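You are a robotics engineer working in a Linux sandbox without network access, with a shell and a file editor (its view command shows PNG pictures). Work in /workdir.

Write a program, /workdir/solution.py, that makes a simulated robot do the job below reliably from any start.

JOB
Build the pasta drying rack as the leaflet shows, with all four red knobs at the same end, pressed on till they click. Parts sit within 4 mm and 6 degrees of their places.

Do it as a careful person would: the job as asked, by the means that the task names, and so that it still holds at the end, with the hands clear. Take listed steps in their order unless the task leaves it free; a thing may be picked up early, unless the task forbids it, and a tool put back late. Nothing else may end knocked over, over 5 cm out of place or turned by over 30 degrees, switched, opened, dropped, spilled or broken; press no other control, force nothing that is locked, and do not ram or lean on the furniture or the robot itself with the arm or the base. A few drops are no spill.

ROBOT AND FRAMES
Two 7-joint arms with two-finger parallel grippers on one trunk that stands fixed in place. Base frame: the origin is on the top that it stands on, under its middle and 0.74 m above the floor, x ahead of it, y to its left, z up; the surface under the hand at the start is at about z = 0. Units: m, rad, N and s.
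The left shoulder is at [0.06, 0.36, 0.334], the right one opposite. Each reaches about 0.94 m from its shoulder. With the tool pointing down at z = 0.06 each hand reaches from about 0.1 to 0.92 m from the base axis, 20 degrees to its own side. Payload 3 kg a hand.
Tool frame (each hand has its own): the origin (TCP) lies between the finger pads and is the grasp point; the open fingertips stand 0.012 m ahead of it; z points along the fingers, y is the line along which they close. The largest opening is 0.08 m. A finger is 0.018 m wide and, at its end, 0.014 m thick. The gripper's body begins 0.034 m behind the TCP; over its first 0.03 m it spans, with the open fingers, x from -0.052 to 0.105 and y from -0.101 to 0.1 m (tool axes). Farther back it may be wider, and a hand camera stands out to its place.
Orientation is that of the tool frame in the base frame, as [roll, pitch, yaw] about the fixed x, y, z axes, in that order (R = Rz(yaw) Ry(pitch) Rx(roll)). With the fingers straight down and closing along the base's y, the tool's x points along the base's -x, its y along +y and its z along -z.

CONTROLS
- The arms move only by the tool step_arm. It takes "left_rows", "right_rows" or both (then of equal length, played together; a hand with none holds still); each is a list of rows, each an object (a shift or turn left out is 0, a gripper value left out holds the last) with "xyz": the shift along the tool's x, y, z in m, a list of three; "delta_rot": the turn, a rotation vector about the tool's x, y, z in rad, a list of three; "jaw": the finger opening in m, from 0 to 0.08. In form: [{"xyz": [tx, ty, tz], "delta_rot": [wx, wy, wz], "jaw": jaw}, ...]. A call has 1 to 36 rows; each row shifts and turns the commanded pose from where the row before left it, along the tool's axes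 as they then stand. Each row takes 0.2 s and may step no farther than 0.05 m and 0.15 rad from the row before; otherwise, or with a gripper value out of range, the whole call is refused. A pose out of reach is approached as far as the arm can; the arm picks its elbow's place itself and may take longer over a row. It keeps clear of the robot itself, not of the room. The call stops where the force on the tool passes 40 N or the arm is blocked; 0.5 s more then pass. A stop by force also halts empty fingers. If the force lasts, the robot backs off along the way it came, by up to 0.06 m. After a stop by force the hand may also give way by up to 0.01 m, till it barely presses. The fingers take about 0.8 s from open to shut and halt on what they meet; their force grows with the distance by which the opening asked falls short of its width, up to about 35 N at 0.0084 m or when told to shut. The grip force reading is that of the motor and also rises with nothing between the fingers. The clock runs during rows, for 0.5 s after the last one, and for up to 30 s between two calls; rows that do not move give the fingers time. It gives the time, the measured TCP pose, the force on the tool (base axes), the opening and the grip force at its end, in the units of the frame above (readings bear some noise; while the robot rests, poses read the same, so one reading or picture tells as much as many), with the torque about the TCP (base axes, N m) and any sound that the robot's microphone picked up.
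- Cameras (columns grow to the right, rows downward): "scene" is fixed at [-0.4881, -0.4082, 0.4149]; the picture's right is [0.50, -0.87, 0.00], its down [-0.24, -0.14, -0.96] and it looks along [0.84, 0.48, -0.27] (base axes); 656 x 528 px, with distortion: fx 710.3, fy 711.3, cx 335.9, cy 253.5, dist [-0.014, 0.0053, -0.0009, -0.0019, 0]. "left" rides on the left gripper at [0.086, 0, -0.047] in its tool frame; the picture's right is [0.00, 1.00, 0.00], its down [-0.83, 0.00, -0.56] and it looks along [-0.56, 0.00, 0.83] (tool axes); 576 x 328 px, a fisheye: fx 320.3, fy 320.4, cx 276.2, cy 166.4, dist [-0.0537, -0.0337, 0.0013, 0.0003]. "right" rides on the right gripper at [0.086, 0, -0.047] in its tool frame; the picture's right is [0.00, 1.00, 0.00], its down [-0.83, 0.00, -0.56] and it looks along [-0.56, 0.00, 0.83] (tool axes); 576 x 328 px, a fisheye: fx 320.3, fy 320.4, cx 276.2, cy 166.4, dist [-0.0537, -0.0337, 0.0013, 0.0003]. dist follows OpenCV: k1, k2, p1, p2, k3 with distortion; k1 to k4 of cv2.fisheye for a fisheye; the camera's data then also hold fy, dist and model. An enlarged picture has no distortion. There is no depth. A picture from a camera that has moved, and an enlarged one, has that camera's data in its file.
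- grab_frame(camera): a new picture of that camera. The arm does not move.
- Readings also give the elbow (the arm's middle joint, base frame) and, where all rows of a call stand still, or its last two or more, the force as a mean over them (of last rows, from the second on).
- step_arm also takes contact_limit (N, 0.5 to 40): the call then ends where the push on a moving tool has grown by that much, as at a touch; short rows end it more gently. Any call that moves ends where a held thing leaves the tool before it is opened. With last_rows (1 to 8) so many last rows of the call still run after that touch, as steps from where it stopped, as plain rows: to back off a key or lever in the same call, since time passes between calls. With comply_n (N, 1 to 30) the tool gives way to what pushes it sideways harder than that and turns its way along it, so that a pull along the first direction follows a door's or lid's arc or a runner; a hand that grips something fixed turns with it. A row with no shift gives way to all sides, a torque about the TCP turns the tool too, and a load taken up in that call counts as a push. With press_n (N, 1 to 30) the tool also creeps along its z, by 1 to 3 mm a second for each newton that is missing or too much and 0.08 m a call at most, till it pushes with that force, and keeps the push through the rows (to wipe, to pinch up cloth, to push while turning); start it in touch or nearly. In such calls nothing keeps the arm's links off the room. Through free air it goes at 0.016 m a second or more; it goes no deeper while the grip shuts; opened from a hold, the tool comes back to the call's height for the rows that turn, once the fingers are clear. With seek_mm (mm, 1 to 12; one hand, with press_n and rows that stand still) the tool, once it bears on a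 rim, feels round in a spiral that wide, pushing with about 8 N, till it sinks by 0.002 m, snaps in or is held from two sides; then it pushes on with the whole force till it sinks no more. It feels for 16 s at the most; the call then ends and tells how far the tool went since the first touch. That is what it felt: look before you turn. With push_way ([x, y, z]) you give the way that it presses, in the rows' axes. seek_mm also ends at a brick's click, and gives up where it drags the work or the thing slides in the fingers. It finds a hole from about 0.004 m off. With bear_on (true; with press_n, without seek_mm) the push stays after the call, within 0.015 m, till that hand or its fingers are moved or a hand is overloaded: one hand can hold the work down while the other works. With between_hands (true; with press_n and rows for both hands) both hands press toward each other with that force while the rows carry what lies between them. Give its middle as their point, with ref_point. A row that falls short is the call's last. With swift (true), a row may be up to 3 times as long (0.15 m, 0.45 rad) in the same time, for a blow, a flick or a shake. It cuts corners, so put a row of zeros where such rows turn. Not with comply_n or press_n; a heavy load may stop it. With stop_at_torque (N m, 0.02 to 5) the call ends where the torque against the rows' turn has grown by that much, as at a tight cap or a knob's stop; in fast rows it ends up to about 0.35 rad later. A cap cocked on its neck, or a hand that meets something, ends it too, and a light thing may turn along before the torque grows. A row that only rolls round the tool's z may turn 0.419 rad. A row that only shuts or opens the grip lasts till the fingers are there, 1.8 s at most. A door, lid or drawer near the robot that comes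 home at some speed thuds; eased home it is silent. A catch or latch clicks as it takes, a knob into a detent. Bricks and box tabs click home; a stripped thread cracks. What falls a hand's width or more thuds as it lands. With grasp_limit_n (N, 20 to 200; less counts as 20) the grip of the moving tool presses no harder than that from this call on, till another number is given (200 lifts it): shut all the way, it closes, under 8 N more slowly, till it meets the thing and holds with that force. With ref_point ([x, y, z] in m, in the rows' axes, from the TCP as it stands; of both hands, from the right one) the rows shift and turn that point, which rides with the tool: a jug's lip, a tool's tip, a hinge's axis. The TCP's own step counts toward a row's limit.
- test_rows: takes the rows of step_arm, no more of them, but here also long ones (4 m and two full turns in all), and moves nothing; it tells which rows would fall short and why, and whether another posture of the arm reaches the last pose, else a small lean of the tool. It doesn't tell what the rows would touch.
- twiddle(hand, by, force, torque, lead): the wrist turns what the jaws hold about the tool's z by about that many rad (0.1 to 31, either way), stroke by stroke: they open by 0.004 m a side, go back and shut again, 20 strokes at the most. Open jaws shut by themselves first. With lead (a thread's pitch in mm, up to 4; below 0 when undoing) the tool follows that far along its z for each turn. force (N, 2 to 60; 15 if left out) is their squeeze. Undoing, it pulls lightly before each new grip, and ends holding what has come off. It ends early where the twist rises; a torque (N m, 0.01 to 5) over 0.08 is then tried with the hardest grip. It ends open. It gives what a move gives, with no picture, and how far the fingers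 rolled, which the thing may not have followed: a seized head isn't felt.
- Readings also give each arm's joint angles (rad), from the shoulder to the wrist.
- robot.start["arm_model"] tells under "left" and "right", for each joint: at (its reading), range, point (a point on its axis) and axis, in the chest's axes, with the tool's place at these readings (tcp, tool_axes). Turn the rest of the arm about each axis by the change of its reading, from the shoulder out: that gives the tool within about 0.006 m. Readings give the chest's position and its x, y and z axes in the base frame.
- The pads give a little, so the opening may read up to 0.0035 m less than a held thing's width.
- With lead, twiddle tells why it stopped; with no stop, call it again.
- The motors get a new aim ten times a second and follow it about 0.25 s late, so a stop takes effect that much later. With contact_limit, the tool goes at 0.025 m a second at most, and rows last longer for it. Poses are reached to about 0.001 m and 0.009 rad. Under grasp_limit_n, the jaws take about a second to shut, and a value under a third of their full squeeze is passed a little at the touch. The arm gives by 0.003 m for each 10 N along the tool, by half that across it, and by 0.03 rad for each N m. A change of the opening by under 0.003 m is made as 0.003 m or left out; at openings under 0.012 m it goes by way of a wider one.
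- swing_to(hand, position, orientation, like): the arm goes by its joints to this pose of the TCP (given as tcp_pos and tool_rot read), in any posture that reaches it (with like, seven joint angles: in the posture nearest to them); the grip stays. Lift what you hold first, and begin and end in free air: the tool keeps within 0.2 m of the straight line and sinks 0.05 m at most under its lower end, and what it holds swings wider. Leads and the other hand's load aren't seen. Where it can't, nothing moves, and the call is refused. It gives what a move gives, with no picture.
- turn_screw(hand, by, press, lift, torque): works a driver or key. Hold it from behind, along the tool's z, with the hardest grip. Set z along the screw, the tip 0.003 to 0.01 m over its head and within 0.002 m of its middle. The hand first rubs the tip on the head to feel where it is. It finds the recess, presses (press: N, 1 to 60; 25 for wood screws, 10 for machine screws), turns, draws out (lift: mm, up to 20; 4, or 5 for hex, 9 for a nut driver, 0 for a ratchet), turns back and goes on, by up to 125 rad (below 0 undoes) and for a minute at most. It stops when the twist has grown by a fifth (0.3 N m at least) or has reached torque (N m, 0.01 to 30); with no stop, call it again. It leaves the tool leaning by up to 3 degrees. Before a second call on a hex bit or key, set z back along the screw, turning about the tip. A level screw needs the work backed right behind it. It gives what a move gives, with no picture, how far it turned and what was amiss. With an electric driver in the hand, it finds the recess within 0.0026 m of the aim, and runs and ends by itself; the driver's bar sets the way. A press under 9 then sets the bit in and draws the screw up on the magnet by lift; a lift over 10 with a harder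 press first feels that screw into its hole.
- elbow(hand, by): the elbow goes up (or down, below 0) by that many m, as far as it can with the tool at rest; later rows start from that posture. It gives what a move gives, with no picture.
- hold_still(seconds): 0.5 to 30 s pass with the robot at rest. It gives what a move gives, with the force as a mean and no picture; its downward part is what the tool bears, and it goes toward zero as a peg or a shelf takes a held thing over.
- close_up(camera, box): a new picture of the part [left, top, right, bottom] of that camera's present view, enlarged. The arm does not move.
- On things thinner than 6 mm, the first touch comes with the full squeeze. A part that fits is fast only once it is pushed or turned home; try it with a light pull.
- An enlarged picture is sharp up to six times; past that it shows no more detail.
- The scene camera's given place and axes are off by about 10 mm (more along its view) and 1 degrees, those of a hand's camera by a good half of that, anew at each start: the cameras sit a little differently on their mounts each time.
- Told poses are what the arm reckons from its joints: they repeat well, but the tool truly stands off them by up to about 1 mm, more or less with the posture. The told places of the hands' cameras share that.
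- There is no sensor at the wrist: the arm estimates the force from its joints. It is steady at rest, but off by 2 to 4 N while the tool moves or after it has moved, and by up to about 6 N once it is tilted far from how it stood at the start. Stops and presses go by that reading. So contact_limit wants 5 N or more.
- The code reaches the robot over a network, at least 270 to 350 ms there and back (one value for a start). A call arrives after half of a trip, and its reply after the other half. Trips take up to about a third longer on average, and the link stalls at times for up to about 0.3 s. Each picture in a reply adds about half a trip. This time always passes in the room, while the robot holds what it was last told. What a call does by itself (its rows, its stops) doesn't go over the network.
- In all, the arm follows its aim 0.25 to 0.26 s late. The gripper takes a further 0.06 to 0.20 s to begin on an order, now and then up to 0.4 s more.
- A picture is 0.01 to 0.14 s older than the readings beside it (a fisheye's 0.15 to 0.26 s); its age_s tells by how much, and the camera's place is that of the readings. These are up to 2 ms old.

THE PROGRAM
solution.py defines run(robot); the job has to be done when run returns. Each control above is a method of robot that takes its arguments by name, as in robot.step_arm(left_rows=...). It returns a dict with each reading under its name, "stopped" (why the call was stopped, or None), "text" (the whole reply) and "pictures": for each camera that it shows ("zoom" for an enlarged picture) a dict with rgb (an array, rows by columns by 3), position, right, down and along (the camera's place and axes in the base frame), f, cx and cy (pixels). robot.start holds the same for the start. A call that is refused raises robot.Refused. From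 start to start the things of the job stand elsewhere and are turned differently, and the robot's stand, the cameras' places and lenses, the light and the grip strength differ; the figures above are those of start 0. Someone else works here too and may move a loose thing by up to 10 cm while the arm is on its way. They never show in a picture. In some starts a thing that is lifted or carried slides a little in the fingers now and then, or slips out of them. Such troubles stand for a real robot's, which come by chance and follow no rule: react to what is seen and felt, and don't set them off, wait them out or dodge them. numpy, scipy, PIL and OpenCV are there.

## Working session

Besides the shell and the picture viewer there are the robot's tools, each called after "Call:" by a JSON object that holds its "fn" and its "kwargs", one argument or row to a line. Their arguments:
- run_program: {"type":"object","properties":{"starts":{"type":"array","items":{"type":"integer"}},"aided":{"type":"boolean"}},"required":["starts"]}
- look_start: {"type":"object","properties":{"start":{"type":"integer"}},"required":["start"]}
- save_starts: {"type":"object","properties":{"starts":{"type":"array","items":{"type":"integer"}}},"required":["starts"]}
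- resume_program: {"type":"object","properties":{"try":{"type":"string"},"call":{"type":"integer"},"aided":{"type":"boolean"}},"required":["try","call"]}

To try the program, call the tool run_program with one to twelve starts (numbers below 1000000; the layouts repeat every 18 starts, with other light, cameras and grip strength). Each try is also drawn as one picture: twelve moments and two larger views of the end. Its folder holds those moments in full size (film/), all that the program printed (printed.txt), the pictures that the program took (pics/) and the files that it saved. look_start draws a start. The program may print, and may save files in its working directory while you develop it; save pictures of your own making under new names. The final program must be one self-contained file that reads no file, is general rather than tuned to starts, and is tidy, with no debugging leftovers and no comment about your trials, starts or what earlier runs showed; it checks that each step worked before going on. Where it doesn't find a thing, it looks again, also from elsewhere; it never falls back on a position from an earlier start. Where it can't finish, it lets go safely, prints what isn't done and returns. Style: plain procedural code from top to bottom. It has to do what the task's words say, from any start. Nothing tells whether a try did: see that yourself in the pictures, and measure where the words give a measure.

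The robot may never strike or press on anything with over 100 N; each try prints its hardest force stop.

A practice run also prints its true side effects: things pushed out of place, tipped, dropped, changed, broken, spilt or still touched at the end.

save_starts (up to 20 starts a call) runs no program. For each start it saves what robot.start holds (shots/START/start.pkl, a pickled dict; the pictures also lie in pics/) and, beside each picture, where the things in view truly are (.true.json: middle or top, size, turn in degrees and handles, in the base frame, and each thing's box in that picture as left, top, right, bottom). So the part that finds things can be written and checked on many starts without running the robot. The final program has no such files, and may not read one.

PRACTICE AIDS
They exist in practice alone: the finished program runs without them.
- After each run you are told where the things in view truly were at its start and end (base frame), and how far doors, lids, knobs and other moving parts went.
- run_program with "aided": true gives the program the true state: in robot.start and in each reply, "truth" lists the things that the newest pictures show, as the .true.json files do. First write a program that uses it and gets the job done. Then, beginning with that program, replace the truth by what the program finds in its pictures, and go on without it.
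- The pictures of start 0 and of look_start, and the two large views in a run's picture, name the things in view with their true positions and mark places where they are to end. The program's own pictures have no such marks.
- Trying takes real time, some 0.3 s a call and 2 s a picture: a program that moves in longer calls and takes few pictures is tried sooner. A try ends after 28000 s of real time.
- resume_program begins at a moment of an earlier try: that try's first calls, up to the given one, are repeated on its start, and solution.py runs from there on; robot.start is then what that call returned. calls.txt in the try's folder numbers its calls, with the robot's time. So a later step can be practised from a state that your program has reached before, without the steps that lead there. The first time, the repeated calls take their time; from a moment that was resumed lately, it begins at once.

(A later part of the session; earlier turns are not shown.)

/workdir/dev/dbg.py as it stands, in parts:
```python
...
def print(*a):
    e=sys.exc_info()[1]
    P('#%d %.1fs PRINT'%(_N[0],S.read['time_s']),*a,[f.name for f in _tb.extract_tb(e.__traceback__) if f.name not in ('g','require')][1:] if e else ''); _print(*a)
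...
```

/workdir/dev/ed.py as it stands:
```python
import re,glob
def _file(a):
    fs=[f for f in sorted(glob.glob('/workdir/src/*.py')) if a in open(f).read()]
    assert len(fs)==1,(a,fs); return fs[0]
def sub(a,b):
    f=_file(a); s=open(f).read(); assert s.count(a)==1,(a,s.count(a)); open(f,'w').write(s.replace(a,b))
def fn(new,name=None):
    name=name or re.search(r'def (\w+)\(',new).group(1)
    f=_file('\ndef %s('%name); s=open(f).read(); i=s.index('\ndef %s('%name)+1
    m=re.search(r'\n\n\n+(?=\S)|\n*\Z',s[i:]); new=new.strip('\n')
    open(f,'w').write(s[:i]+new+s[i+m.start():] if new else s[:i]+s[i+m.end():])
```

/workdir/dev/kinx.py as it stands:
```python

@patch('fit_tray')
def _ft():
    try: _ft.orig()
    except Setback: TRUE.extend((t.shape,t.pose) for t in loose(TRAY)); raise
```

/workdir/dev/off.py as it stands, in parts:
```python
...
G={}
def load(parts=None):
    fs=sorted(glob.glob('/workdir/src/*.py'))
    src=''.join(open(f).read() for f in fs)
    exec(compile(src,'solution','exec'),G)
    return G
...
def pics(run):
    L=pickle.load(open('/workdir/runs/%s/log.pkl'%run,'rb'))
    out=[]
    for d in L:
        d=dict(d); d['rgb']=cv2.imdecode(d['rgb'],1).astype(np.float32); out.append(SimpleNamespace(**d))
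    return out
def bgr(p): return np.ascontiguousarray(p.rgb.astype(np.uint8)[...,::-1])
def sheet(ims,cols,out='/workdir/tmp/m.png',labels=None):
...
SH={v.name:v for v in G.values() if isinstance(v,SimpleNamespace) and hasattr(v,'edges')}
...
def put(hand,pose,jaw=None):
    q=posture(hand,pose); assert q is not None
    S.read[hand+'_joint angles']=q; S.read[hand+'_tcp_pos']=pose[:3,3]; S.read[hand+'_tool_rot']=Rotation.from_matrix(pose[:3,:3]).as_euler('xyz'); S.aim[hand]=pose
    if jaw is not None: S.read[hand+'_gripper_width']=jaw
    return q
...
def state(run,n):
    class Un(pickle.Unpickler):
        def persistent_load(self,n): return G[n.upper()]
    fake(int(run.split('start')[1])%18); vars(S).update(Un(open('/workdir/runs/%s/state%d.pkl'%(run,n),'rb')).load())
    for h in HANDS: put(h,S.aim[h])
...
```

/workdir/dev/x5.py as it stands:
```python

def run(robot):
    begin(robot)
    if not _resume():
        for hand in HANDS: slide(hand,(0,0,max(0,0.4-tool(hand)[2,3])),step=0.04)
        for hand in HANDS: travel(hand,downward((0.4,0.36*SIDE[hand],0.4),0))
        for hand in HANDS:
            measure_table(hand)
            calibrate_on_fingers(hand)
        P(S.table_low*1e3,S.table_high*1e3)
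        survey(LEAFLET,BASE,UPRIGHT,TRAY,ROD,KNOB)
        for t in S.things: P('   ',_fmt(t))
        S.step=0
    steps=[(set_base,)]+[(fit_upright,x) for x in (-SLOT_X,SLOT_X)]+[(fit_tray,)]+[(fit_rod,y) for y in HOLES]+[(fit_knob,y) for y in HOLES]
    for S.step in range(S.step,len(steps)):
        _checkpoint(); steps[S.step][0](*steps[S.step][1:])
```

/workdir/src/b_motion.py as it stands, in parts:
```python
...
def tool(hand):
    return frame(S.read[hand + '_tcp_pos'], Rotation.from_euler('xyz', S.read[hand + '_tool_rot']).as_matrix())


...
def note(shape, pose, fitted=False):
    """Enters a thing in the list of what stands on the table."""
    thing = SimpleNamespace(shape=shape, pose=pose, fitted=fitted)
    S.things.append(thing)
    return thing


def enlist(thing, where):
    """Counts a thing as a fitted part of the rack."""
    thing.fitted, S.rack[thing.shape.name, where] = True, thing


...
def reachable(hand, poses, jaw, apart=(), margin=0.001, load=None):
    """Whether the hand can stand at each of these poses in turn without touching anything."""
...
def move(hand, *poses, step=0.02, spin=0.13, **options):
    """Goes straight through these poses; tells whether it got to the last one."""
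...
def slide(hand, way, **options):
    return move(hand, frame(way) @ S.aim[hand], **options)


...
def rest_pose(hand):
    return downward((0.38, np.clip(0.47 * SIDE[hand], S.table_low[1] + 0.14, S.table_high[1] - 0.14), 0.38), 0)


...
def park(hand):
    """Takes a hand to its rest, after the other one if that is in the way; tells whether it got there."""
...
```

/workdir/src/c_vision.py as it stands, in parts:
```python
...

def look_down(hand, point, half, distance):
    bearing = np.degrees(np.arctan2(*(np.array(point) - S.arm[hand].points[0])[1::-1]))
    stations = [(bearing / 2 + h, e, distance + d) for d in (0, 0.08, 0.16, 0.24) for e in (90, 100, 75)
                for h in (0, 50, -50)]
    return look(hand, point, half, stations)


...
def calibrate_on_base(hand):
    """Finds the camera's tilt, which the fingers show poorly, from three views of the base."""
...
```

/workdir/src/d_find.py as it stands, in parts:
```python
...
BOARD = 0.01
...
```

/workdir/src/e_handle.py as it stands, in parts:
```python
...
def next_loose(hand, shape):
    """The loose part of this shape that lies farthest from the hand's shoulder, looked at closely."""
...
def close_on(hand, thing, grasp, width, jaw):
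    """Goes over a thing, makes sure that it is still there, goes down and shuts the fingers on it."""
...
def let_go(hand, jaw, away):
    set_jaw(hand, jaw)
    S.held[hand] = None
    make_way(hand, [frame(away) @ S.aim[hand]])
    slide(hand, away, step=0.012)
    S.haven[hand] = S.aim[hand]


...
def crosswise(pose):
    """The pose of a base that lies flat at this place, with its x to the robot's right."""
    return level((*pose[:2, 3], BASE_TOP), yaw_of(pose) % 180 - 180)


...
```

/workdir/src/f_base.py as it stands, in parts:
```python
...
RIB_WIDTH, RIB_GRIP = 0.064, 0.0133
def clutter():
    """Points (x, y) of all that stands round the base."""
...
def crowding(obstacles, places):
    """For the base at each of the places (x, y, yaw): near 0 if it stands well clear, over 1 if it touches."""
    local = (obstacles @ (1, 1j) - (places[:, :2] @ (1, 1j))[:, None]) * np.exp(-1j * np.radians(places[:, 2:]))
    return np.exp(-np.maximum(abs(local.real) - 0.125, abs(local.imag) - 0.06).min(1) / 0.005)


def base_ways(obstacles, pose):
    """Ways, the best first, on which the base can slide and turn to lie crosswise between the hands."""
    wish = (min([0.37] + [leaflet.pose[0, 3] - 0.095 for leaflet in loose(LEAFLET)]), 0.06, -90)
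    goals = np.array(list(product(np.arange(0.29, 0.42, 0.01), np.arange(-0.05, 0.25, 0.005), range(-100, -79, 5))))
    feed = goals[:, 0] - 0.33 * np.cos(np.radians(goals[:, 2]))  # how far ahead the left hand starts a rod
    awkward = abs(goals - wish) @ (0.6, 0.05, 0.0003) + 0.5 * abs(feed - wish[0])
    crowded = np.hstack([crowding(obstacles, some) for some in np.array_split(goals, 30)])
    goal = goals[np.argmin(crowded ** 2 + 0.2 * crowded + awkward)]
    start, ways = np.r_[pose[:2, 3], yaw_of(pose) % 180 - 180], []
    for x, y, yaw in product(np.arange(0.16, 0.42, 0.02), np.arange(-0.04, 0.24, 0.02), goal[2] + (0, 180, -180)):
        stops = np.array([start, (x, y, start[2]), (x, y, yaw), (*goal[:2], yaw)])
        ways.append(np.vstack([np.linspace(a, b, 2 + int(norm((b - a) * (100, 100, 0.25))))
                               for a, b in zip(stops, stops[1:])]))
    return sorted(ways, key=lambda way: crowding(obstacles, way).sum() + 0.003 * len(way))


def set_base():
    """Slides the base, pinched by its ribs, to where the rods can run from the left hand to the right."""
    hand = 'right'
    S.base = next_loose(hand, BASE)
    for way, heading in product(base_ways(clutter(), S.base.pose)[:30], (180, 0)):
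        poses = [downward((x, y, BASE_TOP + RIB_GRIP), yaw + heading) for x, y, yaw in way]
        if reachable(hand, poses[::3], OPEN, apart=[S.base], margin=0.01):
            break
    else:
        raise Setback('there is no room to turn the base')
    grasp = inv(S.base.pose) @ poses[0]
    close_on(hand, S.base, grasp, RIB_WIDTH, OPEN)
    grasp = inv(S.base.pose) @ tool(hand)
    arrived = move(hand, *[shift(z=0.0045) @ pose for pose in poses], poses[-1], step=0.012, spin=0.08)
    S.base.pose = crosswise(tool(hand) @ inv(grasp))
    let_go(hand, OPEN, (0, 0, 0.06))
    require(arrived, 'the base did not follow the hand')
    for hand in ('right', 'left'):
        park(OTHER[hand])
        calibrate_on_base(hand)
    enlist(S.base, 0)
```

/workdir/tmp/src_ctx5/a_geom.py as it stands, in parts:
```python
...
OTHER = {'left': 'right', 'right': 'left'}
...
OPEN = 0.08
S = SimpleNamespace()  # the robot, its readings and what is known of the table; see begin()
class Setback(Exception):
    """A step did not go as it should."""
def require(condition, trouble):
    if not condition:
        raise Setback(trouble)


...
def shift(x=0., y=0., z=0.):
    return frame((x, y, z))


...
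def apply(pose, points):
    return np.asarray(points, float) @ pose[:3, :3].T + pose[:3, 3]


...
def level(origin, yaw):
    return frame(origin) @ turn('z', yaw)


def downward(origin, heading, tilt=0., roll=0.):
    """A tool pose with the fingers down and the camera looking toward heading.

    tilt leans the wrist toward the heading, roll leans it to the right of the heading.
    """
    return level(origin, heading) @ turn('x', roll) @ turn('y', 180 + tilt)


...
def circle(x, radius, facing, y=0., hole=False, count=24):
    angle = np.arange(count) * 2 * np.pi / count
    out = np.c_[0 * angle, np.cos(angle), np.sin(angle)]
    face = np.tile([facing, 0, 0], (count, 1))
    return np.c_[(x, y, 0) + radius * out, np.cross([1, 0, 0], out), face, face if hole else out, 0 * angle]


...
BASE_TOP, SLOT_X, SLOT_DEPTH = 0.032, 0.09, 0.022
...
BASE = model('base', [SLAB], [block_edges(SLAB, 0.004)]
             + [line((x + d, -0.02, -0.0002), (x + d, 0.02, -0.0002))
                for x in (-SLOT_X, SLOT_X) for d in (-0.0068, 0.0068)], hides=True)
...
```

```bash
cd /workdir && ./t 027_start43 set_base 30; ls runs/027_start43 | head -40
```

```text
== 027_start43
#32 40.0s > set_base []
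 locate base [14,15] T[257.6,33.7,32.2][-0.1,-0.0,0.4] d [0. -0.1 -0.7 2.4 1.2 0.4] q 0.97
 locate base [17] T[257.7,30.9,32.0][-0.1,-0.0,0.9] d [0.1 -2.7 -0.3 -0.1 -0.1 9.5] q 0.48
#41 89.7s PRINT Setback: the base has been moved. ['set_base','close_on']
#43 92.4s > set_base []
 locate base [18,19] T[329.8,31.9,32.2][-0.2,0.1,0.9] d [0. -0. 0. 0. 0. -0.1] q 1.00
 locate base [21] T[329.6,31.8,32.0][-0.2,0.1,0.9] d [-0.2 -0.1 -0.1 0.1 0.7 -0.2] q 1.00
 #57 129.3s step_arm r F[-27.4 -13.6 9.9] M[-0.04,0.14,2.55] p[360.9,69.3,48.3] w79.1
 #57 129.3s move [right,T[370.0,70.0,45.3][180.0,0.0,-90.0]] -> False
 #58 130.9s step_arm r F[-14.3 -3.1 2.8] M[0.02,0.32,2.13] p[365.8,71.0,47.1] w80.3
 #59 132.8s move [right,T[360.9,69.3,108.3][179.4,-0.6,-84.6]] -> False
#59 132.8s PRINT Setback: the base did not follow the hand. ['set_base']
#61 134.9s > set_base []
 locate base [22,23] T[364.7,68.0,32.2][0.0,0.1,119.7] d [0. 0.1 -0.5 -0.9 -1.1 0.3] q 0.97
 locate base [25] T[364.8,67.6,32.0][0.0,-0.0,119.6] d [-0.4 0.1 -0.2 0. -1.5 -1.3] q 0.98
#89 189.3s > fit_upright [-0.09]
 locate upright [32,33] T[323.5,-252.5,160.2][0.1,0.2,-93.8] d [0. -0. 0.1 0. 1.3 -0. ] q 0.98
#94 200.6s > pick [right,uprightT[323.5,-252.5,160.2][0.1,0.2,-93.8],[T[0.0,0.0,4.0][-180.0,-10.0,-90.0],0.012,0.034,
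 locate upright [34] T[323.3,-252.3,160.2][0.1,0.2,-93.7] d [-0.1 -0.2 -0. -0.1 -0. 1.5] q 0.99
 locate base [35,36] T[339.6,69.7,32.2][-0.0,-0.1,-94.0] d [-0.2 0. 0. 0. -0.4 0.2] q 0.67
 best upright [35,36] T[346.6,159.7,207.5][0.0,-0.3,-94.0] d [-0.3 0.1 0.5 -2.6 -5.8 -1.2] q 0.96
 steer True [-0.4,-0.0,0.3] [-1.6 0.2 0.2]
 locate upright [37] T[345.7,159.7,160.2][-0.1,0.5,-94.4] d [-0.1 0. 0. -0.3 -2.6 -1.1] q 0.86
#115 238.2s > fit_upright [0.09]
 locate upright [38,39] T[319.5,-317.5,159.9][0.0,0.1,-93.7] d [0. -0. 0.2 0.4 1.3 -0.2] q 0.94
#120 250.4s > pick [right,uprightT[319.5,-317.5,159.9][0.0,0.1,-93.7],[T[0.0,0.0,4.0][-180.0,-20.0,-90.0],0.012,0.034,
 locate upright [40] T[319.2,-317.3,160.0][0.0,0.1,-93.7] d [-0.2 -0.3 0.1 0.1 -0. 0.4] q 0.97
 locate base [41,42] T[339.4,69.8,32.1][0.1,-0.0,-94.0] d [0.3 0.1 -0.2 0.4 -0.1 0.2] q 0.91
 best upright [41,42] T[333.0,-20.4,207.8][0.0,-0.0,-94.1] d [0.1 -0.2 0.3 1.8 -3.1 -2.4] q 0.78
calls.txt
film
film.png
log.pkl
pics
printed.txt
solution.py
state0.pkl
state115.pkl
state144.pkl
state170.pkl
state240.pkl
state32.pkl
state333.pkl
state425.pkl
state507.pkl
state556.pkl
state607.pkl
state658.pkl
state735.pkl
state89.pkl
trace.txt
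```

```bash
cd /workdir && cat > tmp/c43.py <<'X'
import sys; sys.path.insert(0,'dev')
from off import *
import off
P=pics('027_start43')
sheet([cv2.resize(bgr(P[i]),(640,640)) for i in (16,20,24)],3,labels=[16,20,24])
X
python3 tmp/c43.py
```

```text
(no output)
```

View /workdir/tmp/m.png

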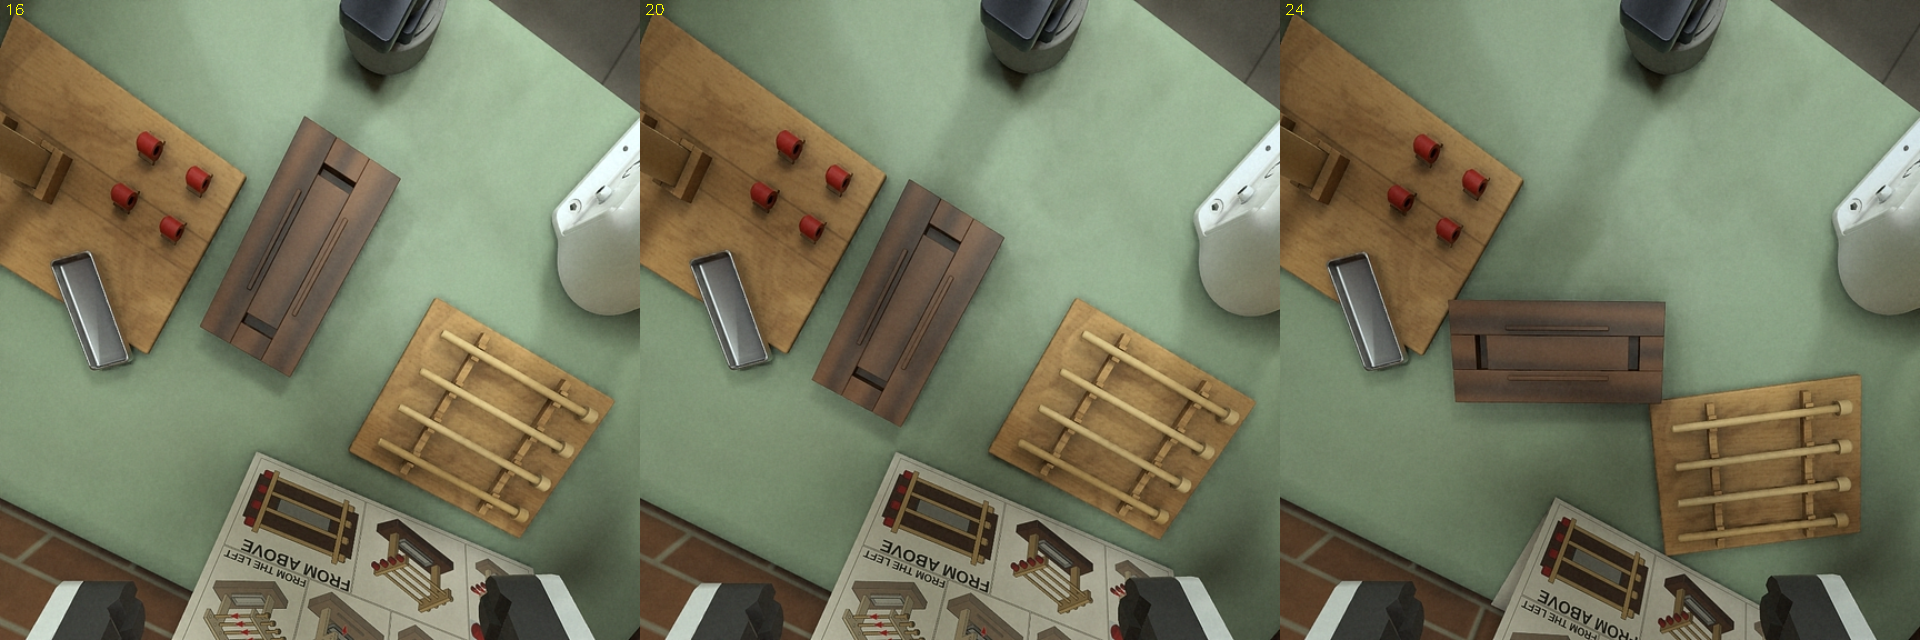

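```bash
cd /workdir && cat > tmp/c43.py <<'X'
import sys; sys.path.insert(0,'dev')
from off import *
import off
run=sys.argv[1]; n=int(sys.argv[2])
P=pics(run); p=P[n]
state(run,int(sys.argv[3]))
S.things=[]
for nm,pose,f in p.things: 
    t=note(SH[nm],pose,f)
    if nm=='base': S.base=t
S.table=p.table
G['look_down']=lambda *a: p
ob=clutter()
ways=base_ways(ob,S.base.pose)
put('left',rest_pose('left'))
k=0
for k,(way, heading) in enumerate(product(ways[:30], (180, 0))):
    poses = [downward((x, y, BASE_TOP + RIB_GRIP), yaw + heading) for x, y, yaw in way]
    if reachable('right', poses[::3], OPEN, apart=[S.base], margin=0.01): break
print(k,heading,crowding(ob,way).max(),crowding(ob,ways[0]).max()); print(way[::4])
im=np.full((900,900,3),255,np.uint8)
def px(q): return (int(450-(q[1]-.05)*1100),int(800-q[0]*1100))
for q in ob: cv2.circle(im,px(q),1,(0,0,0),-1)
for i,(x,y,a) in enumerate(way):
    c=apply(level((x,y,0),a),[(.125,.06,0),(-.125,.06,0),(-.125,-.06,0),(.125,-.06,0)])
    cv2.polylines(im,[np.array([px(q) for q in c])],True,(int(255*i/len(way)),100,255-int(255*i/len(way))),1)
cv2.imwrite('tmp/m.png',im)
X
python3 tmp/c43.py 027_start43 20 32; sed -n 50,60p runs/027_start43/calls.txt | cut -c1-200
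```

```text
1 0 5.7800786866366 5.7800786866366
[[   0.33     0.032 -179.071]
 [   0.292    0.044 -179.071]
 [   0.255    0.056 -179.071]
 [   0.217    0.068 -179.071]
 [   0.18     0.08  -179.071]
 [   0.18     0.08  -190.931]
 [   0.18     0.08  -206.745]
 [   0.18     0.08  -222.559]
 [   0.18     0.08  -238.373]
 [   0.18     0.08  -254.186]
 [   0.18     0.08  -270.   ]
 [   0.208    0.078 -270.   ]
 [   0.246    0.076 -270.   ]
 [   0.285    0.074 -270.   ]
 [   0.323    0.072 -270.   ]
 [   0.361    0.07  -270.   ]]
50 104.3 s step_arm
51 109.0 s swing_to
52 109.4 s close_up
53 110.8 s step_arm
54 113.0 s step_arm
55 115.0 s step_arm
56 123.1 s step_arm
57 129.3 s step_arm
58 130.9 s step_arm
59 132.8 s step_arm
60 133.8 s step_arm
```

View /workdir/tmp/m.png

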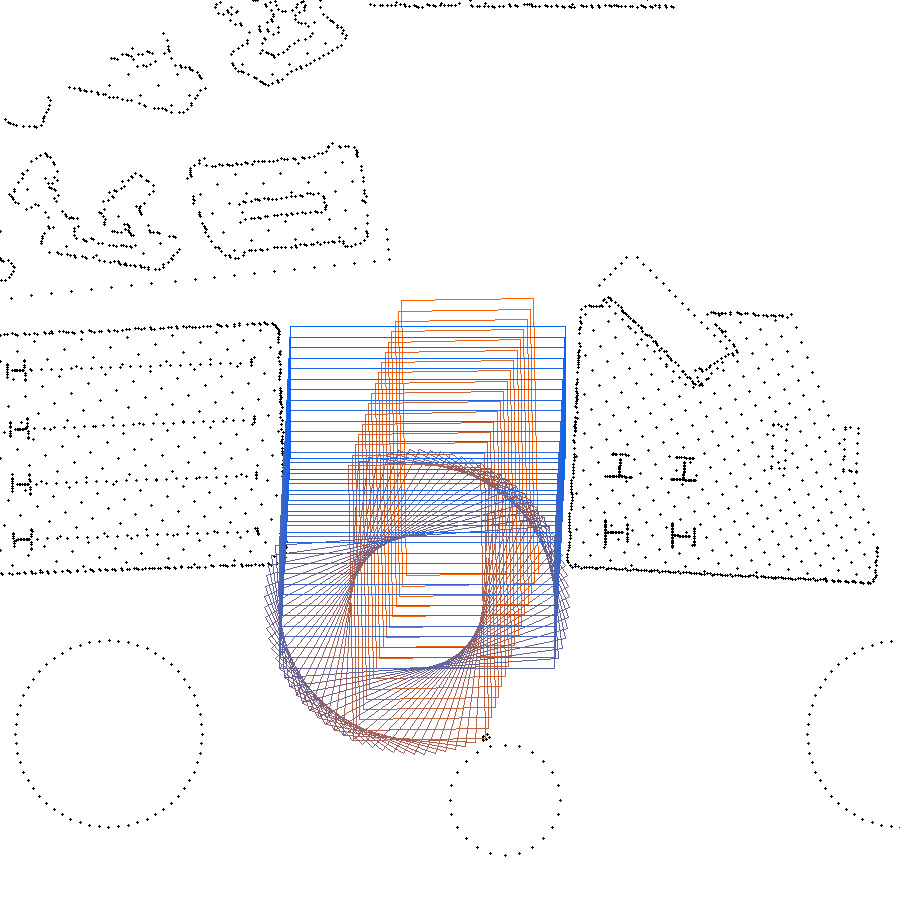

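```bash
cd /workdir && ls shots | tr '\n' ' '; ls shots/7 shots/7/pics; python3 - <<'X'
import json,glob
for f in glob.glob('/workdir/shots/7/pics/*scene*.true.json'):
    d=json.load(open(f)); print(json.dumps(d)[:3000])
X
cat kin.sh; wc -l dev/*.py
```

```text
0 1 10 11 12 13 14 15 16 17 2 3 4 5 6 7 8 9 shots/7:
pics
start.pkl

shots/7/pics:
000_left.json
000_left.png
000_left.true.json
000_right.json
000_right.png
000_right.true.json
000_scene.json
000_scene.png
000_scene.true.json
{"time_s": 0.0, "things": [{"name": "pasta rack base", "centre": [0.258, 0.034, 0.019], "size": [0.25, 0.12, 0.037], "yaw": 0.0, "tilt": 0, "foot_top_z": [0.0, 0.037], "box": [268, 252, 347, 383]}, {"name": "flour tray", "centre": [0.434, -0.143, 0.018], "size": [0.13, 0.05, 0.016], "yaw": 45.0, "tilt": 0, "foot_top_z": [0.01, 0.026], "box": [377, 216, 434, 274]}, {"name": "rack upright", "centre": [0.321, -0.25, 0.094], "size": [0.012, 0.17, 0.168], "yaw": -93.0, "tilt": 0, "foot_top_z": [0.01, 0.178], "box": [451, 227, 480, 324]}, {"name": "rack upright", "centre": [0.318, -0.315, 0.094], "size": [0.012, 0.17, 0.168], "yaw": -93.0, "tilt": 0, "foot_top_z": [0.01, 0.178], "box": [484, 233, 516, 330]}, {"name": "drying rod", "centre": [0.242, 0.335, 0.027], "size": [0.019, 0.019, 0.222], "yaw": -178.0, "tilt": 90, "foot_top_z": [0.016, 0.038], "box": [99, 294, 213, 310]}, {"name": "drying rod", "centre": [0.292, 0.337, 0.027], "size": [0.019, 0.019, 0.222], "yaw": -178.0, "tilt": 90, "foot_top_z": [0.016, 0.038], "box": [106, 270, 217, 286]}, {"name": "drying rod", "centre": [0.343, 0.339, 0.027], "size": [0.019, 0.019, 0.222], "yaw": -178.0, "tilt": 90, "foot_top_z": [0.016, 0.038], "box": [112, 247, 221, 263]}, {"name": "drying rod", "centre": [0.392, 0.34, 0.027], "size": [0.019, 0.019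, 0.222], "yaw": 2.0, "tilt": 90, "foot_top_z": [0.016, 0.038], "box": [118, 225, 226, 241]}, {"name": "rod knob", "centre": [0.243, -0.101, 0.021], "size": [0.022, 0.022, 0.02], "yaw": -3.0, "tilt": 90, "foot_top_z": [0.007, 0.034], "box": [371, 323, 383, 336]}, {"name": "rod knob", "centre": [0.24, -0.16, 0.021], "size": [0.022, 0.022, 0.02], "yaw": -3.0, "tilt": 90, "foot_top_z": [0.007, 0.034], "box": [402, 328, 414, 341]}, {"name": "rod knob", "centre": [0.303, -0.104, 0.021], "size": [0.022, 0.022, 0.02], "yaw": -3.0, "tilt": 90, "foot_top_z": [0.007, 0.034], "box": [375, 295, 386, 307]}, {"name": "rod knob", "centre": [0.3, -0.163, 0.021], "size": [0.022, 0.022, 0.02], "yaw": -3.0, "tilt": 90, "foot_top_z": [0.007, 0.034], "box": [405, 300, 417, 312]}, {"name": "pasta rack leaflet", "centre": [0.567, 0.323, 0.133], "size": [0.42, 0.193, 0.265], "yaw": -84.0, "tilt": 0, "foot_top_z": [0.0, 0.265], "box": [61, 65, 297, 210]}, {"name": "upright board", "centre": [0.323, -0.205, 0.015], "size": [0.28, 0.24, 0.03], "yaw": -93.0, "tilt": 0, "foot_top_z": [0.0, 0.03], "box": [354, 236, 503, 370]}]}
#!/bin/bash
cd /workdir; timeout 570 python3 dev/kin.py "$@" > tmp/kin.txt 2>&1
sed "s/r u\[[^ ]* //g; s/'l:slip_knob_on\/lay_fingers:things': -[012].[0-9], 'l:fit_knob\/slide_both:things': -[012].[0-9]//; s/PRINT The rack is built/OK/; s/l k\[[^ ]*/k/g; s/PUT[^ ]*/P/g" tmp/kin.txt | awk '/^[0-9]/{printf "\n%s",$0;next}{printf "%s",$0}' | cut -c1-480
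  102 dev/dbg.py
   11 dev/ed.py
  102 dev/kin.py
    5 dev/kinx.py
   90 dev/lib0.py
   70 dev/off.py
   16 dev/show.py
   10 dev/sq.py
   68 dev/vis0.py
   45 dev/x0.py
   35 dev/x1.py
   30 dev/x2.py
   42 dev/x3.py
    9 dev/x4.py
   16 dev/x5.py
   13 dev/x6.py
   33 dev/x7.py
  697 total
```

```bash
cd /workdir && cat dev/kin.py | head -60; python3 - <<'X'
import json,glob,numpy as np
for n in range(18):
    T={}
    for f in glob.glob('/workdir/shots/%d/pics/*.true.json'%n):
        for t in json.load(open(f))['things']: T[t['name']]=t
    print(n,*['%s %s %s|'%(k[:5],[int(1000*v) for v in t['centre'][:2]],int(t['yaw'])) for k,t in sorted(T.items()) if 'board' in k or 'leaflet' in k or 'base' in k], [T[k]['size'] for k in T if 'rod board' in k] if n==0 else '')
X
```

```text
# kinematic stand-in: python3 dev/kin.py LAYOUT... [-v]
import sys,os; os.environ['OMP_NUM_THREADS']='1'; os.environ['OPENBLAS_NUM_THREADS']='1'; sys.path.insert(0,'/workdir/dev')
from off import *
import time, traceback
cv2.setNumThreads(1)
LAY=pickle.load(open('/workdir/tmp/layouts.pkl','rb'))
def layout(k):
    L=LAY[k]; get=lambda n:[t for t in L if n in t['name']]
    def board(name,part,rel,dyaw):
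        b=get(name)
        if b: return level((*b[0]['centre'][:2],0),b[0]['yaw'])
        ps=get(part); yaw=(ps[0]['yaw']+dyaw)%180-180
        return level((*np.mean([p['centre'][:2] for p in ps],0),0),yaw)@shift(-rel)
    U=board('upright board','rack upright',.0775,0); R=board('rod board','drying rod',0,90)
    b=get('rack base')[0]; l=get('leaflet')[0]; t=get('tray')[0]
    th=[(LEAFLET,level((*l['centre'][:2],0),l['yaw'])@shift(y=-.096)),(BASE,level((*b['centre'][:2],BASE_TOP),b['yaw'])),(TRAY,level((*t['centre'][:2],.01),t['yaw']))]
    th+=[(UPRIGHT,U@shift(x,0,.16)) for x in (.045,.11)]+[(ROD,R@shift(-.095,y,.027)) for y in (-.075,-.025,.025,.075)]+[(KNOB,U@shift(x,y,.021)) for x in (-.1,-.04) for y in (-.085,-.025)]
    yh=np.clip(round((U[1,3]+.318)/.05)*.05,0,.2)+.628
    return th,U,R,yh,(.678 if k in (0,10) else .72)
class Robot:
    class Refused(Exception): pass
    def __init__(s,k): s.start=pickle.load(open('/workdir/shots/%d/start.pkl'%k,'rb')); s.n=0; s.worst=[]
    def at(s,h,q):
        p=forward(h,q)[0]; return {h+'_joint angles':q,h+'_tcp_pos':p[:3,3],h+'_tool_rot':Rotation.from_matrix(p[:3,:3]).as_euler('xyz')}
    def swing_to(s,hand,position,orientation,like):
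        s.n+=1; return dict(s.at(hand,np.array(like)),stopped=None,text='')
    def hold_still(s,**k): return dict(stopped=None,text='')
    def step_arm(s,**k):
        s.n+=1; out=dict(stopped=None,text='heard: snap' if 'left_rows' in k and 'right_rows' in k else '')
        for h in HANDS:
            p,q=tool(h),joints(h)
            for r in k.get(h+'_rows',[]):
                if 'jaw' in r: out[h+'_gripper_width']=r['jaw'] or W[0]
                p=p@twist(np.r_[r.get('xyz',[0]*3),r.get('delta_rot',[0]*3)])
                for i in range(30):
                    pose,pts,ax=forward(h,q); e=gap(pose,p)
                    if norm(e)<1e-6: break
                    J=np.vstack([np.cross(ax,pose[:3,3]-pts).T,ax.T]); q=np.clip(q+np.linalg.pinv(J)@e,S.arm[h].low-.03,S.arm[h].high+.03)
                if norm(e)>2e-3: OUT.append('   SHORT %s %.1f'%(h,norm(e)*1e3))
                if 'xyz' in r:
                    c=clearance(h,q,surroundings(h),opening(h))
                    if c<-.0005: s.worst.append((round(c*1e3,1),h[0]+':'+'/'.join([f.name for f in traceback.extract_stack() if f.name not in ('call','move','slide','step_arm','g')][-2:])+':'+min(why(h,q,opening(h)).items(),key=lambda kv:kv[1][0])[0][3:]))
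            if h+'_rows' in k: out.update(s.at(h,q))
        return out
W=[0]; OUT=[]
def patch(name):
    def d(f): f.orig=G.get(name); G[name]=f; return f
    return d
@patch('snap')
def _(hand,point,half): return SimpleNamespace(hand=hand,tool=tool(hand),pose=tool(hand)@S.eye[hand],hands=[hand_blocks(h) for h in HANDS])
@patch('locate')
def _(pictures,shape,guess,*a,**k): return guess,1.
@patch('fit')
def _(views,spread,reaches): return np.zeros(len(spread)),1.
@patch('calibrate_on_fingers')
def _(hand): return True
@patch('measure_table')
def _(hand): G['look_down'](hand,(.38,.36*SIDE[hand],0),.39,.55); S.table_high[:2]=CUR[4],CUR[3]; S.table_low[1]=CUR[3]-1.388
@patch('detect')
def _(pictures,shape,*a,**k): return [note(sh,p) for sh,p in TRUE if sh is shape and G['missing'](sh) and not any(t.shape is sh and norm(t.pose[:3,3]-p[:3,3])<.003 for t in S.things)]
0 pasta [238, 144] 61| pasta [547, 342] -95| rod b [271, 514] -88| uprig [278, -165] -90| [[0.27, 0.22, 0.028]]
1 pasta [352, 95] -175| pasta [596, 356] -90| rod b [307, 470] -113| uprig [376, -166] -74| 
2 pasta [237, -5] 51| pasta [582, 263] -88| uprig [319, -318] -94| 
3 pasta [229, -7] -105| pasta [606, 233] -89| uprig [303, -318] -89| 
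4 pasta [256, 103] 174| pasta [543, 317] -90| rod b [304, 420] -89| 
5 pasta [337, 195] -99| pasta [596, 498] -85| rod b [320, 555] -96| uprig [328, -115] -90| 
6 pasta [243, 104] 42| pasta [579, 340] -86| rod b [301, 428] -78| 
7 pasta [258, 34] 0| pasta [567, 323] -84| uprig [323, -205] -93| 
8 pasta [291, 128] 93| pasta [581, 361] -82| rod b [315, 495] -95| uprig [328, -165] -90| 
9 pasta [191, 157] -166| pasta [574, 363] -91| rod b [325, 430] -100| uprig [345, -163] -107| 
10 pasta [136, 159] 180| pasta [553, 433] -90| rod b [269, 479] -85| 
11 pasta [317, 150] -97| pasta [609, 427] -91| rod b [326, 466] -75| uprig [317, -153] -89| 
12 pasta [246, 94] -175| pasta [607, 304] -88| rod b [332, 359] -81| uprig [325, -213] -86| 
13 pasta [241, -17] 144| pasta [574, 194] -89| rod b [329, 296] -92| uprig [326, -304] -85| 
14 pasta [256, 154] 14| pasta [585, 349] -91| rod b [313, 411] -80| uprig [408, -157] -72| 
15 pasta [339, -20] 0| pasta [597, 302] -93| 
16 pasta [228, -6] -1| pasta [602, 263] -92| uprig [383, -317] -84| 
17 pasta [215, 112] 165| pasta [544, 343] -95| rod b [297, 391] -89| uprig [304, -213] -94| 
```

```bash
cd /workdir && python3 - <<'X'
import sys; sys.path.insert(0,'dev')
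from ed import *
sub("np.arange(0.16, 0.42, 0.02), np.arange(-0.04, 0.24, 0.02), goal[2]","np.arange(0.16, 0.42, 0.02), np.arange(-0.04, 0.24, 0.007), goal[2]")
fn('''
def set_base():
    """Takes the base by its ribs and sets it where the rods can run from the left hand to the right."""
    hand = 'right'
    S.base = next_loose(hand, BASE)
    obstacles = clutter()
    for way, heading in product(base_ways(obstacles, S.base.pose)[:80], (180, 0)):
        poses = [downward((x, y, BASE_TOP + RIB_GRIP), yaw + heading) for x, y, yaw in way]
        if reachable(hand, poses[::3], OPEN, apart=[S.base], margin=0.01):
            break
    else:
        raise Setback('there is no room to turn the base')
    lift = 0.005 + BOARD * (crowding(obstacles, way).max() > 0.2)  # where it is tight, over the boards' edges
    close_on(hand, S.base, inv(S.base.pose) @ poses[0], RIB_WIDTH, OPEN)
    grasp = inv(S.base.pose) @ tool(hand)
    slide(hand, (0, 0, lift), step=0.003)
    arrived = move(hand, *[shift(z=lift) @ pose for pose in poses], step=0.012, spin=0.08, contact_limit=10)
    slide(hand, (0, 0, -lift), step=0.003)
    S.base.pose = crosswise(tool(hand) @ inv(grasp))
    let_go(hand, OPEN, (0, 0, 0.06))
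    require(arrived, 'the base did not follow the hand')
    for hand in ('right', 'left'):
        park(OTHER[hand])
        calibrate_on_base(hand)
    enlist(S.base, 0)
''')
X
time python3 tmp/c43.py 027_start43 20 32 | head -1; ./t 027_start38 fit_rod 75 260
```

```text
0 180 3.0077816249909515 3.0077816249909515
== 027_start38
#173 376.1s > fit_rod [-0.066]
 inspect 51 b[370.7,35.2,31.8]0.93 u[-89.7,-0.6]0.86 u[89.9,-0.6]0.87
 locate rod [52,53] T[408.9,425.9,27.4][-0.0,0.2,-102.3] d [0.4 0. 0.1 0. 1.4 -0.8] q 0.78
#184 406.5s > pick [left,rodT[408.9,425.9,27.4][-0.0,0.2,-102.3],[T[55.5,0.0,1.9][-180.0,15.0,-180.0],0.01,0.019,T[0.0
 locate rod [54] T[409.3,425.6,27.5][-0.0,0.2,-102.3] d [0.2 0.5 0.1 -0. 0.1 1.2] q 0.84
 locate upright [55,56] T[369.8,124.8,160.5][0.0,0.1,-90.1] d [0. -0. -0. 0.2 0.2 -0.1] q 0.92
 best rod [55,56] T[304.0,361.9,161.5][-0.1,0.3,-90.2] d [0.1 -0.8 0.6 -0. -1.8 0.4] q 0.92
 steer True [1.0,0.9,-0.3] [1.0,-0.5,-0.3] [0. 1.9 0.8]
 locate upright [57] T[369.4,125.1,159.9][-0.2,0.2,-89.9] d [-0. -0. 0. -0.8 0.6 0.4] q 0.94
 steer True [-0.5,1.0,0.2] [-0.5,0.7,0.7] [-1.4 4.3 3.2]
#211 460.1s > find_threaded [-0.066]
 best rod [58,59] T[304.3,207.2,160.3][0.0,0.2,-89.9] d [-5.5 1.2 0.1 0. 1.8 -1.5] q 0.73
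 locate rod [60] T[305.4,206.6,160.4][0.0,0.2,-90.0] d [0.6 1.1 0. -0. -0.4 -3. ] q 0.91
 locate upright [61,62] T[370.1,-55.0,160.5][0.2,0.1,-90.2] d [-0. -0.2 -0.2 -0.6 -0. 0.8] q 0.97
 best rod [61,62] T[303.8,182.8,160.3][-0.0,0.2,-89.9] d [0. 0.1 -0.1 0. 0. 0.5] q 0.81
 steer True [-0.3,0.8,0.3] [-0.3,0.6,0.3] [0. 1.1 0.1]
 locate upright [63] T[369.2,-54.2,159.8][-0.2,0.2,-89.9] d [-0. -0. 0. -0.7 0.6 0.5] q 0.94
 steer True [-0.2,1.3,0.0] [-0.2,0.0,-0.0] [0.3 1.5 0.3]
#242 516.7s > fit_rod [-0.022]
 inspect 65 b[370.5,35.3,31.9]0.86 u[-90.0,-0.7]0.79 u[89.9,-0.6]0.83 r[-100.1,-66.9]0.93
 locate rod [66,67] T[360.4,436.0,27.3][0.0,0.0,-102.2] d [0.2 0.1 0.1 -0. 0.1 -0.2] q 0.74
#252 539.9s > pick [left,rodT[360.4,436.0,27.3][0.0,0.0,-102.2],[T[55.5,0.0,1.9][-180.0,15.0,-180.0],0.01,0.019,T[0.0,
 locate rod [68] T[360.9,435.9,27.4][-0.0,-0.0,-102.4] d [0. 0.5 0.1 -0. -0.2 -2.5] q 0.78
 locate upright [69,70] T[369.7,125.1,160.5][-0.0,0.2,-90.0] d [-0.1 -0.1 -0.2 -1.4 0.3 0.9] q 0.83
 best rod [69,70] T[347.1,362.6,162.8][0.0,0.3,-90.3] d [0. -0.6 1.2 -0. 1.1 -3.1] q 0.84
 steer True [-0.5,-0.5,-0.5] [-0.5,0.3,-0.7] [0.2 0.7 -0.3]
 locate upright [71] T[369.5,125.8,159.9][-0.2,0.2,-89.8] d [-0. -0. 0. -1. 0.9 0.7] q 0.85
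 steer True [0.0,0.0,-0.1] [0.0,0.1,1.2] [0.1 2.1 0.1]
#278 590.0s > find_threaded [-0.022]
 best rod [72,73] T[347.3,201.3,163.3][0.0,2.3,-89.9] d [-0.1 -0. 3.1 -0. 38.6 -0.4] q 0.72
 locate rod [74] T[348.2,201.2,163.3][0.0,2.3,-90.0] d [0.2 0.9 0. 0. -0.1 -0.9] q 0.79
 locate upright [75,76] T[369.8,-54.9,160.5][0.1,0.1,-90.0] d [0. -0.1 -0.1 -0.5 -0.3 0.5] q 0.93
 best rod [75,76] T[347.2,183.3,161.2][0.3,0.6,-89.8] d [-0.2 -0.2 1.6 -0. 7.5 0.7] q 0.77
 steer True [0.3,0.0,-0.7] [0.2,-0.1,0.9] [0.2 1.3 -0.4]
 locate upright [77] T[368.7,-54.0,159.8][-0.2,0.1,-89.8] d [-0. -0.1 0. -0.8 0.6 0.7] q 0.94
 steer True [0.4,0.2,-0.1] [0.4,-0.1,0.4] [0.3 2.1 2.6]
#310 644.2s > fit_rod [0.022]
 inspect 79 b[370.6,35.3,32.0]0.71 u[-90.1,-0.8]0.77 u[90.0,-0.6]0.81 r[-109.6,-66.1]0.88 r[-100.7,-23.8]0.95
 locate rod [80,81] T[311.1,447.0,27.2][0.0,-0.1,-102.2] d [0.1 0.1 0.1 -0. 0. -0.1] q 0.77
#320 669.4s > pick [left,rodT[311.1,447.0,27.2][0.0,-0.1,-102.2],[T[55.0,0.0,1.7][180.0,-30.0,-0.0],0.01,0.019,T[0.0,0
 locate rod [82] T[311.2,446.9,27.2][0.0,-0.1,-102.3] d [-0. 0.1 0. 0. 0.1 -1.8] q 0.70
 locate upright [83,84] T[369.7,126.0,160.2][0.0,0.1,-90.1] d [0.7 0.9 1.5 -0.4 9.5 -0.6] q 0.85
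 best rod [83,84] T[391.7,363.4,163.5][0.0,0.7,-89.9] d [-0.7 -0.6 1. -0. 4.4 0.7] q 0.89
 steer True [-0.1,0.7,-0.6] [-0.1,-0.6,-1.2] [0.1 1.8 1. ]
 locate upright [85] T[369.2,125.6,160.0][-0.2,0.2,-89.9] d [-0. 0. 0. 0.5 -0.9 -0.8] q 0.87
 steer True [-0.2,-0.2,0.4] [-0.2,0.1,0.4] [0.1 1.9 1.9]
#346 723.7s > find_threaded [0.022]
 best rod [86,87] T[390.9,200.8,163.3][0.0,2.3,-89.7] d [0.6 -0.1 3.2 0. 40. 2.6] q 0.75
 locate rod [88] T[391.8,200.7,163.3][0.0,2.3,-89.8] d [0.2 0.9 0. 0. -0.1 -2.1] q 0.85
 locate upright [89,90] T[369.7,-54.9,160.5][0.1,0.1,-90.1] d [0.1 -0. -0.1 0.3 0.4 0.2] q 0.94
 best rod [89,90] T[390.9,182.6,161.1][-0.0,0.6,-89.8] d [0.4 -0.1 0.9 -0. 6.6 -0.5] q 0.84
 steer True [0.2,-0.2,-0.3] [0.2,-0.1,-0.3] [0.4 0.1 -0.9]
 locate upright [91] T[368.6,-52.7,159.9][-0.2,-0.5,-89.8] d [-0. -0.1 0. -0.6 0.2 0.5] q 0.92
 steer True [-0.9,0.8,1.2] [-0.9,0.8,0.5] [-1.1 2.5 3.2]
#376 778.8s > fit_rod [0.066]
 inspect 93 b[370.5,35.4,31.9]0.68 u[-90.1,-0.7]0.78 u[90.0,-0.5]0.79 r[-102.1,-66.6]0.65 r[-110.5,-23.8]0.90 r[-101.8,20.5]0.89
 locate rod [94,95] T[261.9,457.6,27.3][0.0,-0.0,-102.3] d [-0.1 -0. -0.2 -0. 0.1 0.1] q 0.79
#386 804.2s > pick [left,rodT[261.9,457.6,27.3][0.0,-0.0,-102.3],[T[-12.2,0.3,1.9][-169.4,19.7,-176.4],0.0186,0.0276,T
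 locate rod [96] T[261.9,457.3,27.3][0.0,-0.0,-102.2] d [0.3 0. 0.1 0. -0. 0.4] q 0.76
 locate upright [97,98] T[369.5,125.4,160.5][-0.0,0.2,-90.0] d [0. -0.1 -0.1 -0.5 -0.8 1.1] q 0.85
 best rod [97,98] T[434.9,363.1,163.0][0.1,0.7,-90.1] d [-0.7 -0.7 0.7 -0. 3.5 1.5] q 0.87
 steer True [0.2,-0.1,-0.2] [0.2,0.7,-1.0] [-0.1 1.8 1.2]
 locate upright [99] T[369.2,120.3,160.0][-0.4,2.5,-89.9] d [-0. -0. 0. -0.7 -0.7 0.3] q 0.81
 steer True [0.6,-0.1,-0.7] [0.6,0.7,0.5] [-0.1 2.2 1.2]
#412 854.0s > find_threaded [0.066]
 best rod [100,101] T[434.8,200.4,161.0][0.0,0.8,-89.1] d [0.3 -0.1 1.2 -0. 14.3 10.9] q 0.70
 locate rod [102] T[435.6,200.1,161.0][0.0,0.8,-89.2] d [0.3 0.8 0. 0. -0.1 -0.5] q 0.89
 locate upright [103,104] T[369.8,-54.9,160.6][-0.0,0.1,-89.9] d [-0. -0.2 -0. -0.2 -0.8 0.3] q 0.92
 best rod [103,104] T[434.6,183.2,161.0][-0.2,0.5,-89.6] d [-0.4 -0. 1. 0. 5.9 0.2] q 0.83
 steer True [-0.1,-0.6,0.3] [-0.1,-0.7,0.3] [1. 1.7 0.3]
 locate upright [105] T[368.3,-54.3,159.9][-0.2,0.1,-90.1] d [-0. -0.1 0. -0.8 0.5 0.4] q 0.92
 steer True [-0.3,-0.4,0.6] [-0.3,0.4,1.0] [2.2 4.3 3.9]
#443 910.1s > fit_knob [-0.066]
 inspect 107 b[370.4,35.3,31.8]0.66 u[-84.3,-0.7]0.72 u[95.6,-0.6]0.79 r[-96.9,-68.8]0.27
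real	0m2.855s
user	0m3.839s
sys	0m0.789s
```

```bash
cd /workdir && cat > dev/rods.py <<'X'
import sys,pickle,numpy as np
for run in sys.argv[1:]:
    L=pickle.load(open('/workdir/runs/%s/log.pkl'%run,'rb')); last=''; b=None; print(run)
    for d in L:
        T=d['truth'] or []
        if isinstance(T,dict): T=T.get('things',T)
        for t in T:
            if 'rack base' in t['name']: b=t
        if b is None: continue
        a=np.radians(b['yaw']%180-180); R=np.array([[np.cos(a),np.sin(a)],[-np.sin(a),np.cos(a)]])
        f=lambda t:1e3*R@(np.array(t['centre'][:2])-b['centre'][:2])
        us=sorted(f(t)[0] for t in T if t['name']=='rack upright' and abs(f(t)).max()<110)
        rs=sorted((f(t)[1],f(t)[0]) for t in T if t['name']=='drying rod' and t['centre'][2]>.13 and abs(f(t)).max()<100)
        s='u'+' '.join('%.0f'%u for u in us)+' r '+' '.join('%.0f:%.0f'%(round(y/22),x) for y,x in rs)
        if s!=last and rs: print(d['n'],d['call'],'/'.join(x for x in d['by'] if x not in('attempt','run','look'))[-32:],s)
        last=s
X
python3 dev/rods.py 027_start38
```

```text
027_start38
58 213 fit_rod/find_threaded/stereo u-91 89 r -3:-78
61 226 fit_rod/enter_hole/sight/stereo u-91 89 r -3:-54
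63 236 fit_rod/enter_hole u-88 89 r -3:-18
64 244 inspect/inspect/rack_views u-91 89 r -3:-6
72 281 fit_rod/find_threaded/stereo u-88 89 r -3:-9 -1:-72
75 294 fit_rod/enter_hole/sight/stereo u-88 89 r -3:-9 -1:-54
77 304 fit_rod/enter_hole u-88 89 r -3:-10 -1:-17
78 312 inspect/inspect/rack_views u-91 89 r -3:-15 -1:-6
86 348 fit_rod/find_threaded/stereo u-88 89 r -3:-18 -1:-11 1:-71
89 361 fit_rod/enter_hole/sight/stereo u-88 89 r -3:-18 -1:-11 1:-53
91 370 fit_rod/enter_hole u-88 88 r -3:-19 -1:-11 1:-17
92 378 inspect/inspect/rack_views u-91 89 r -3:-24 -1:-16 1:-7
99 406 fit_rod/thread_rod/enter_hole u-88 92 r -3:-17 -1:-10 1:-1
100 414 fit_rod/find_threaded/stereo u-90 89 r -3:-22 -1:-15 1:-7 3:-71
103 427 fit_rod/enter_hole/sight/stereo u-88 90 r -3:-21 -1:-14 1:-6 3:-54
104 430 fit_rod/enter_hole/sight/stereo u-89 89 r -3:-21 -1:-14 1:-6 3:-54
105 437 fit_rod/enter_hole u-90 89 r -3:-23 -1:-17 1:-10 3:-16
106 445 inspect/inspect/rack_views u-88 92 r -3:-21 -1:-13 1:-6 3:-1
```

```bash
cd /workdir && for s in 39 42 44 45; do python3 dev/rods.py 027_start$s | grep -E "rack_views|start" | cut -d' ' -f1,4- | tr '\n' '|'; echo; done
```

```text
027_start39|57 u-88 90 r -3:-0|71 u-87 90 r -3:-4 -1:1|85 u-90 90 r -3:-14 -1:-8 1:-5|102 u-87 90 r -3:-12 -1:-9 1:-7 3:0|113 u-87 90 r -3:-2 -1:-9 1:-7 3:-1|123 u-87 90 r -3:-2 -1:-1 1:-8 3:-1|
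027_start42|55 u-87 90 r -3:1|69 u-88 90 r -3:-2 -1:1|83 u-90 90 r -3:-12 -1:-9 1:-6|97 u-90 89 r -3:-15 -1:-11 1:-9 3:0|104 u-90 90 r -3:-0 -1:-11 1:-9 3:-1|
027_start44|57 u-88 89 r -3:-3|71 u-88 89 r -3:-3 -1:-2|85 u-91 89 r -3:-9 -1:-8 1:-7|99 u-88 89 r -3:-8 -1:-7 1:-6 3:-2|106 u-88 89 r -3:-1 -1:-7 1:-6 3:-2|113 u-88 89 r -3:-1 -1:-1 1:-7 3:-3|120 u-88 89 r -3:-0 -1:-1 1:-3 3:-3|130 u-88 89 r -3:-1 -1:-1 1:-3 3:-4|133 u-90 89 r -3:-1 -1:-1 1:-3 3:-3|146 u-91 89 r -3:-2 -1:-2 1:-2 3:-3|164 u-91 90 r -3:-2 -1:-2 1:-2 3:-2|173 u-90 89 r -3:-2 -1:-2 1:-2 3:-2|
027_start45|61 u-89 89 r -3:-2|75 u-88 89 r -3:-6 -1:-1|89 u-88 89 r -3:-9 -1:-5 1:0|103 u-91 89 r -3:-16 -1:-12 1:-8 3:-6|110 u-91 89 r -3:-1 -1:-12 1:-9 3:-6|117 u-91 89 r -3:-1 -1:-2 1:-9 3:-6|125 u-91 89 r -3:-2 -1:-3 1:-9 3:-6|132 u-91 89 r -3:-2 -1:-3 1:-2 3:-6|139 u-91 89 r -3:-1 -1:-3 1:-3 3:-2|
```

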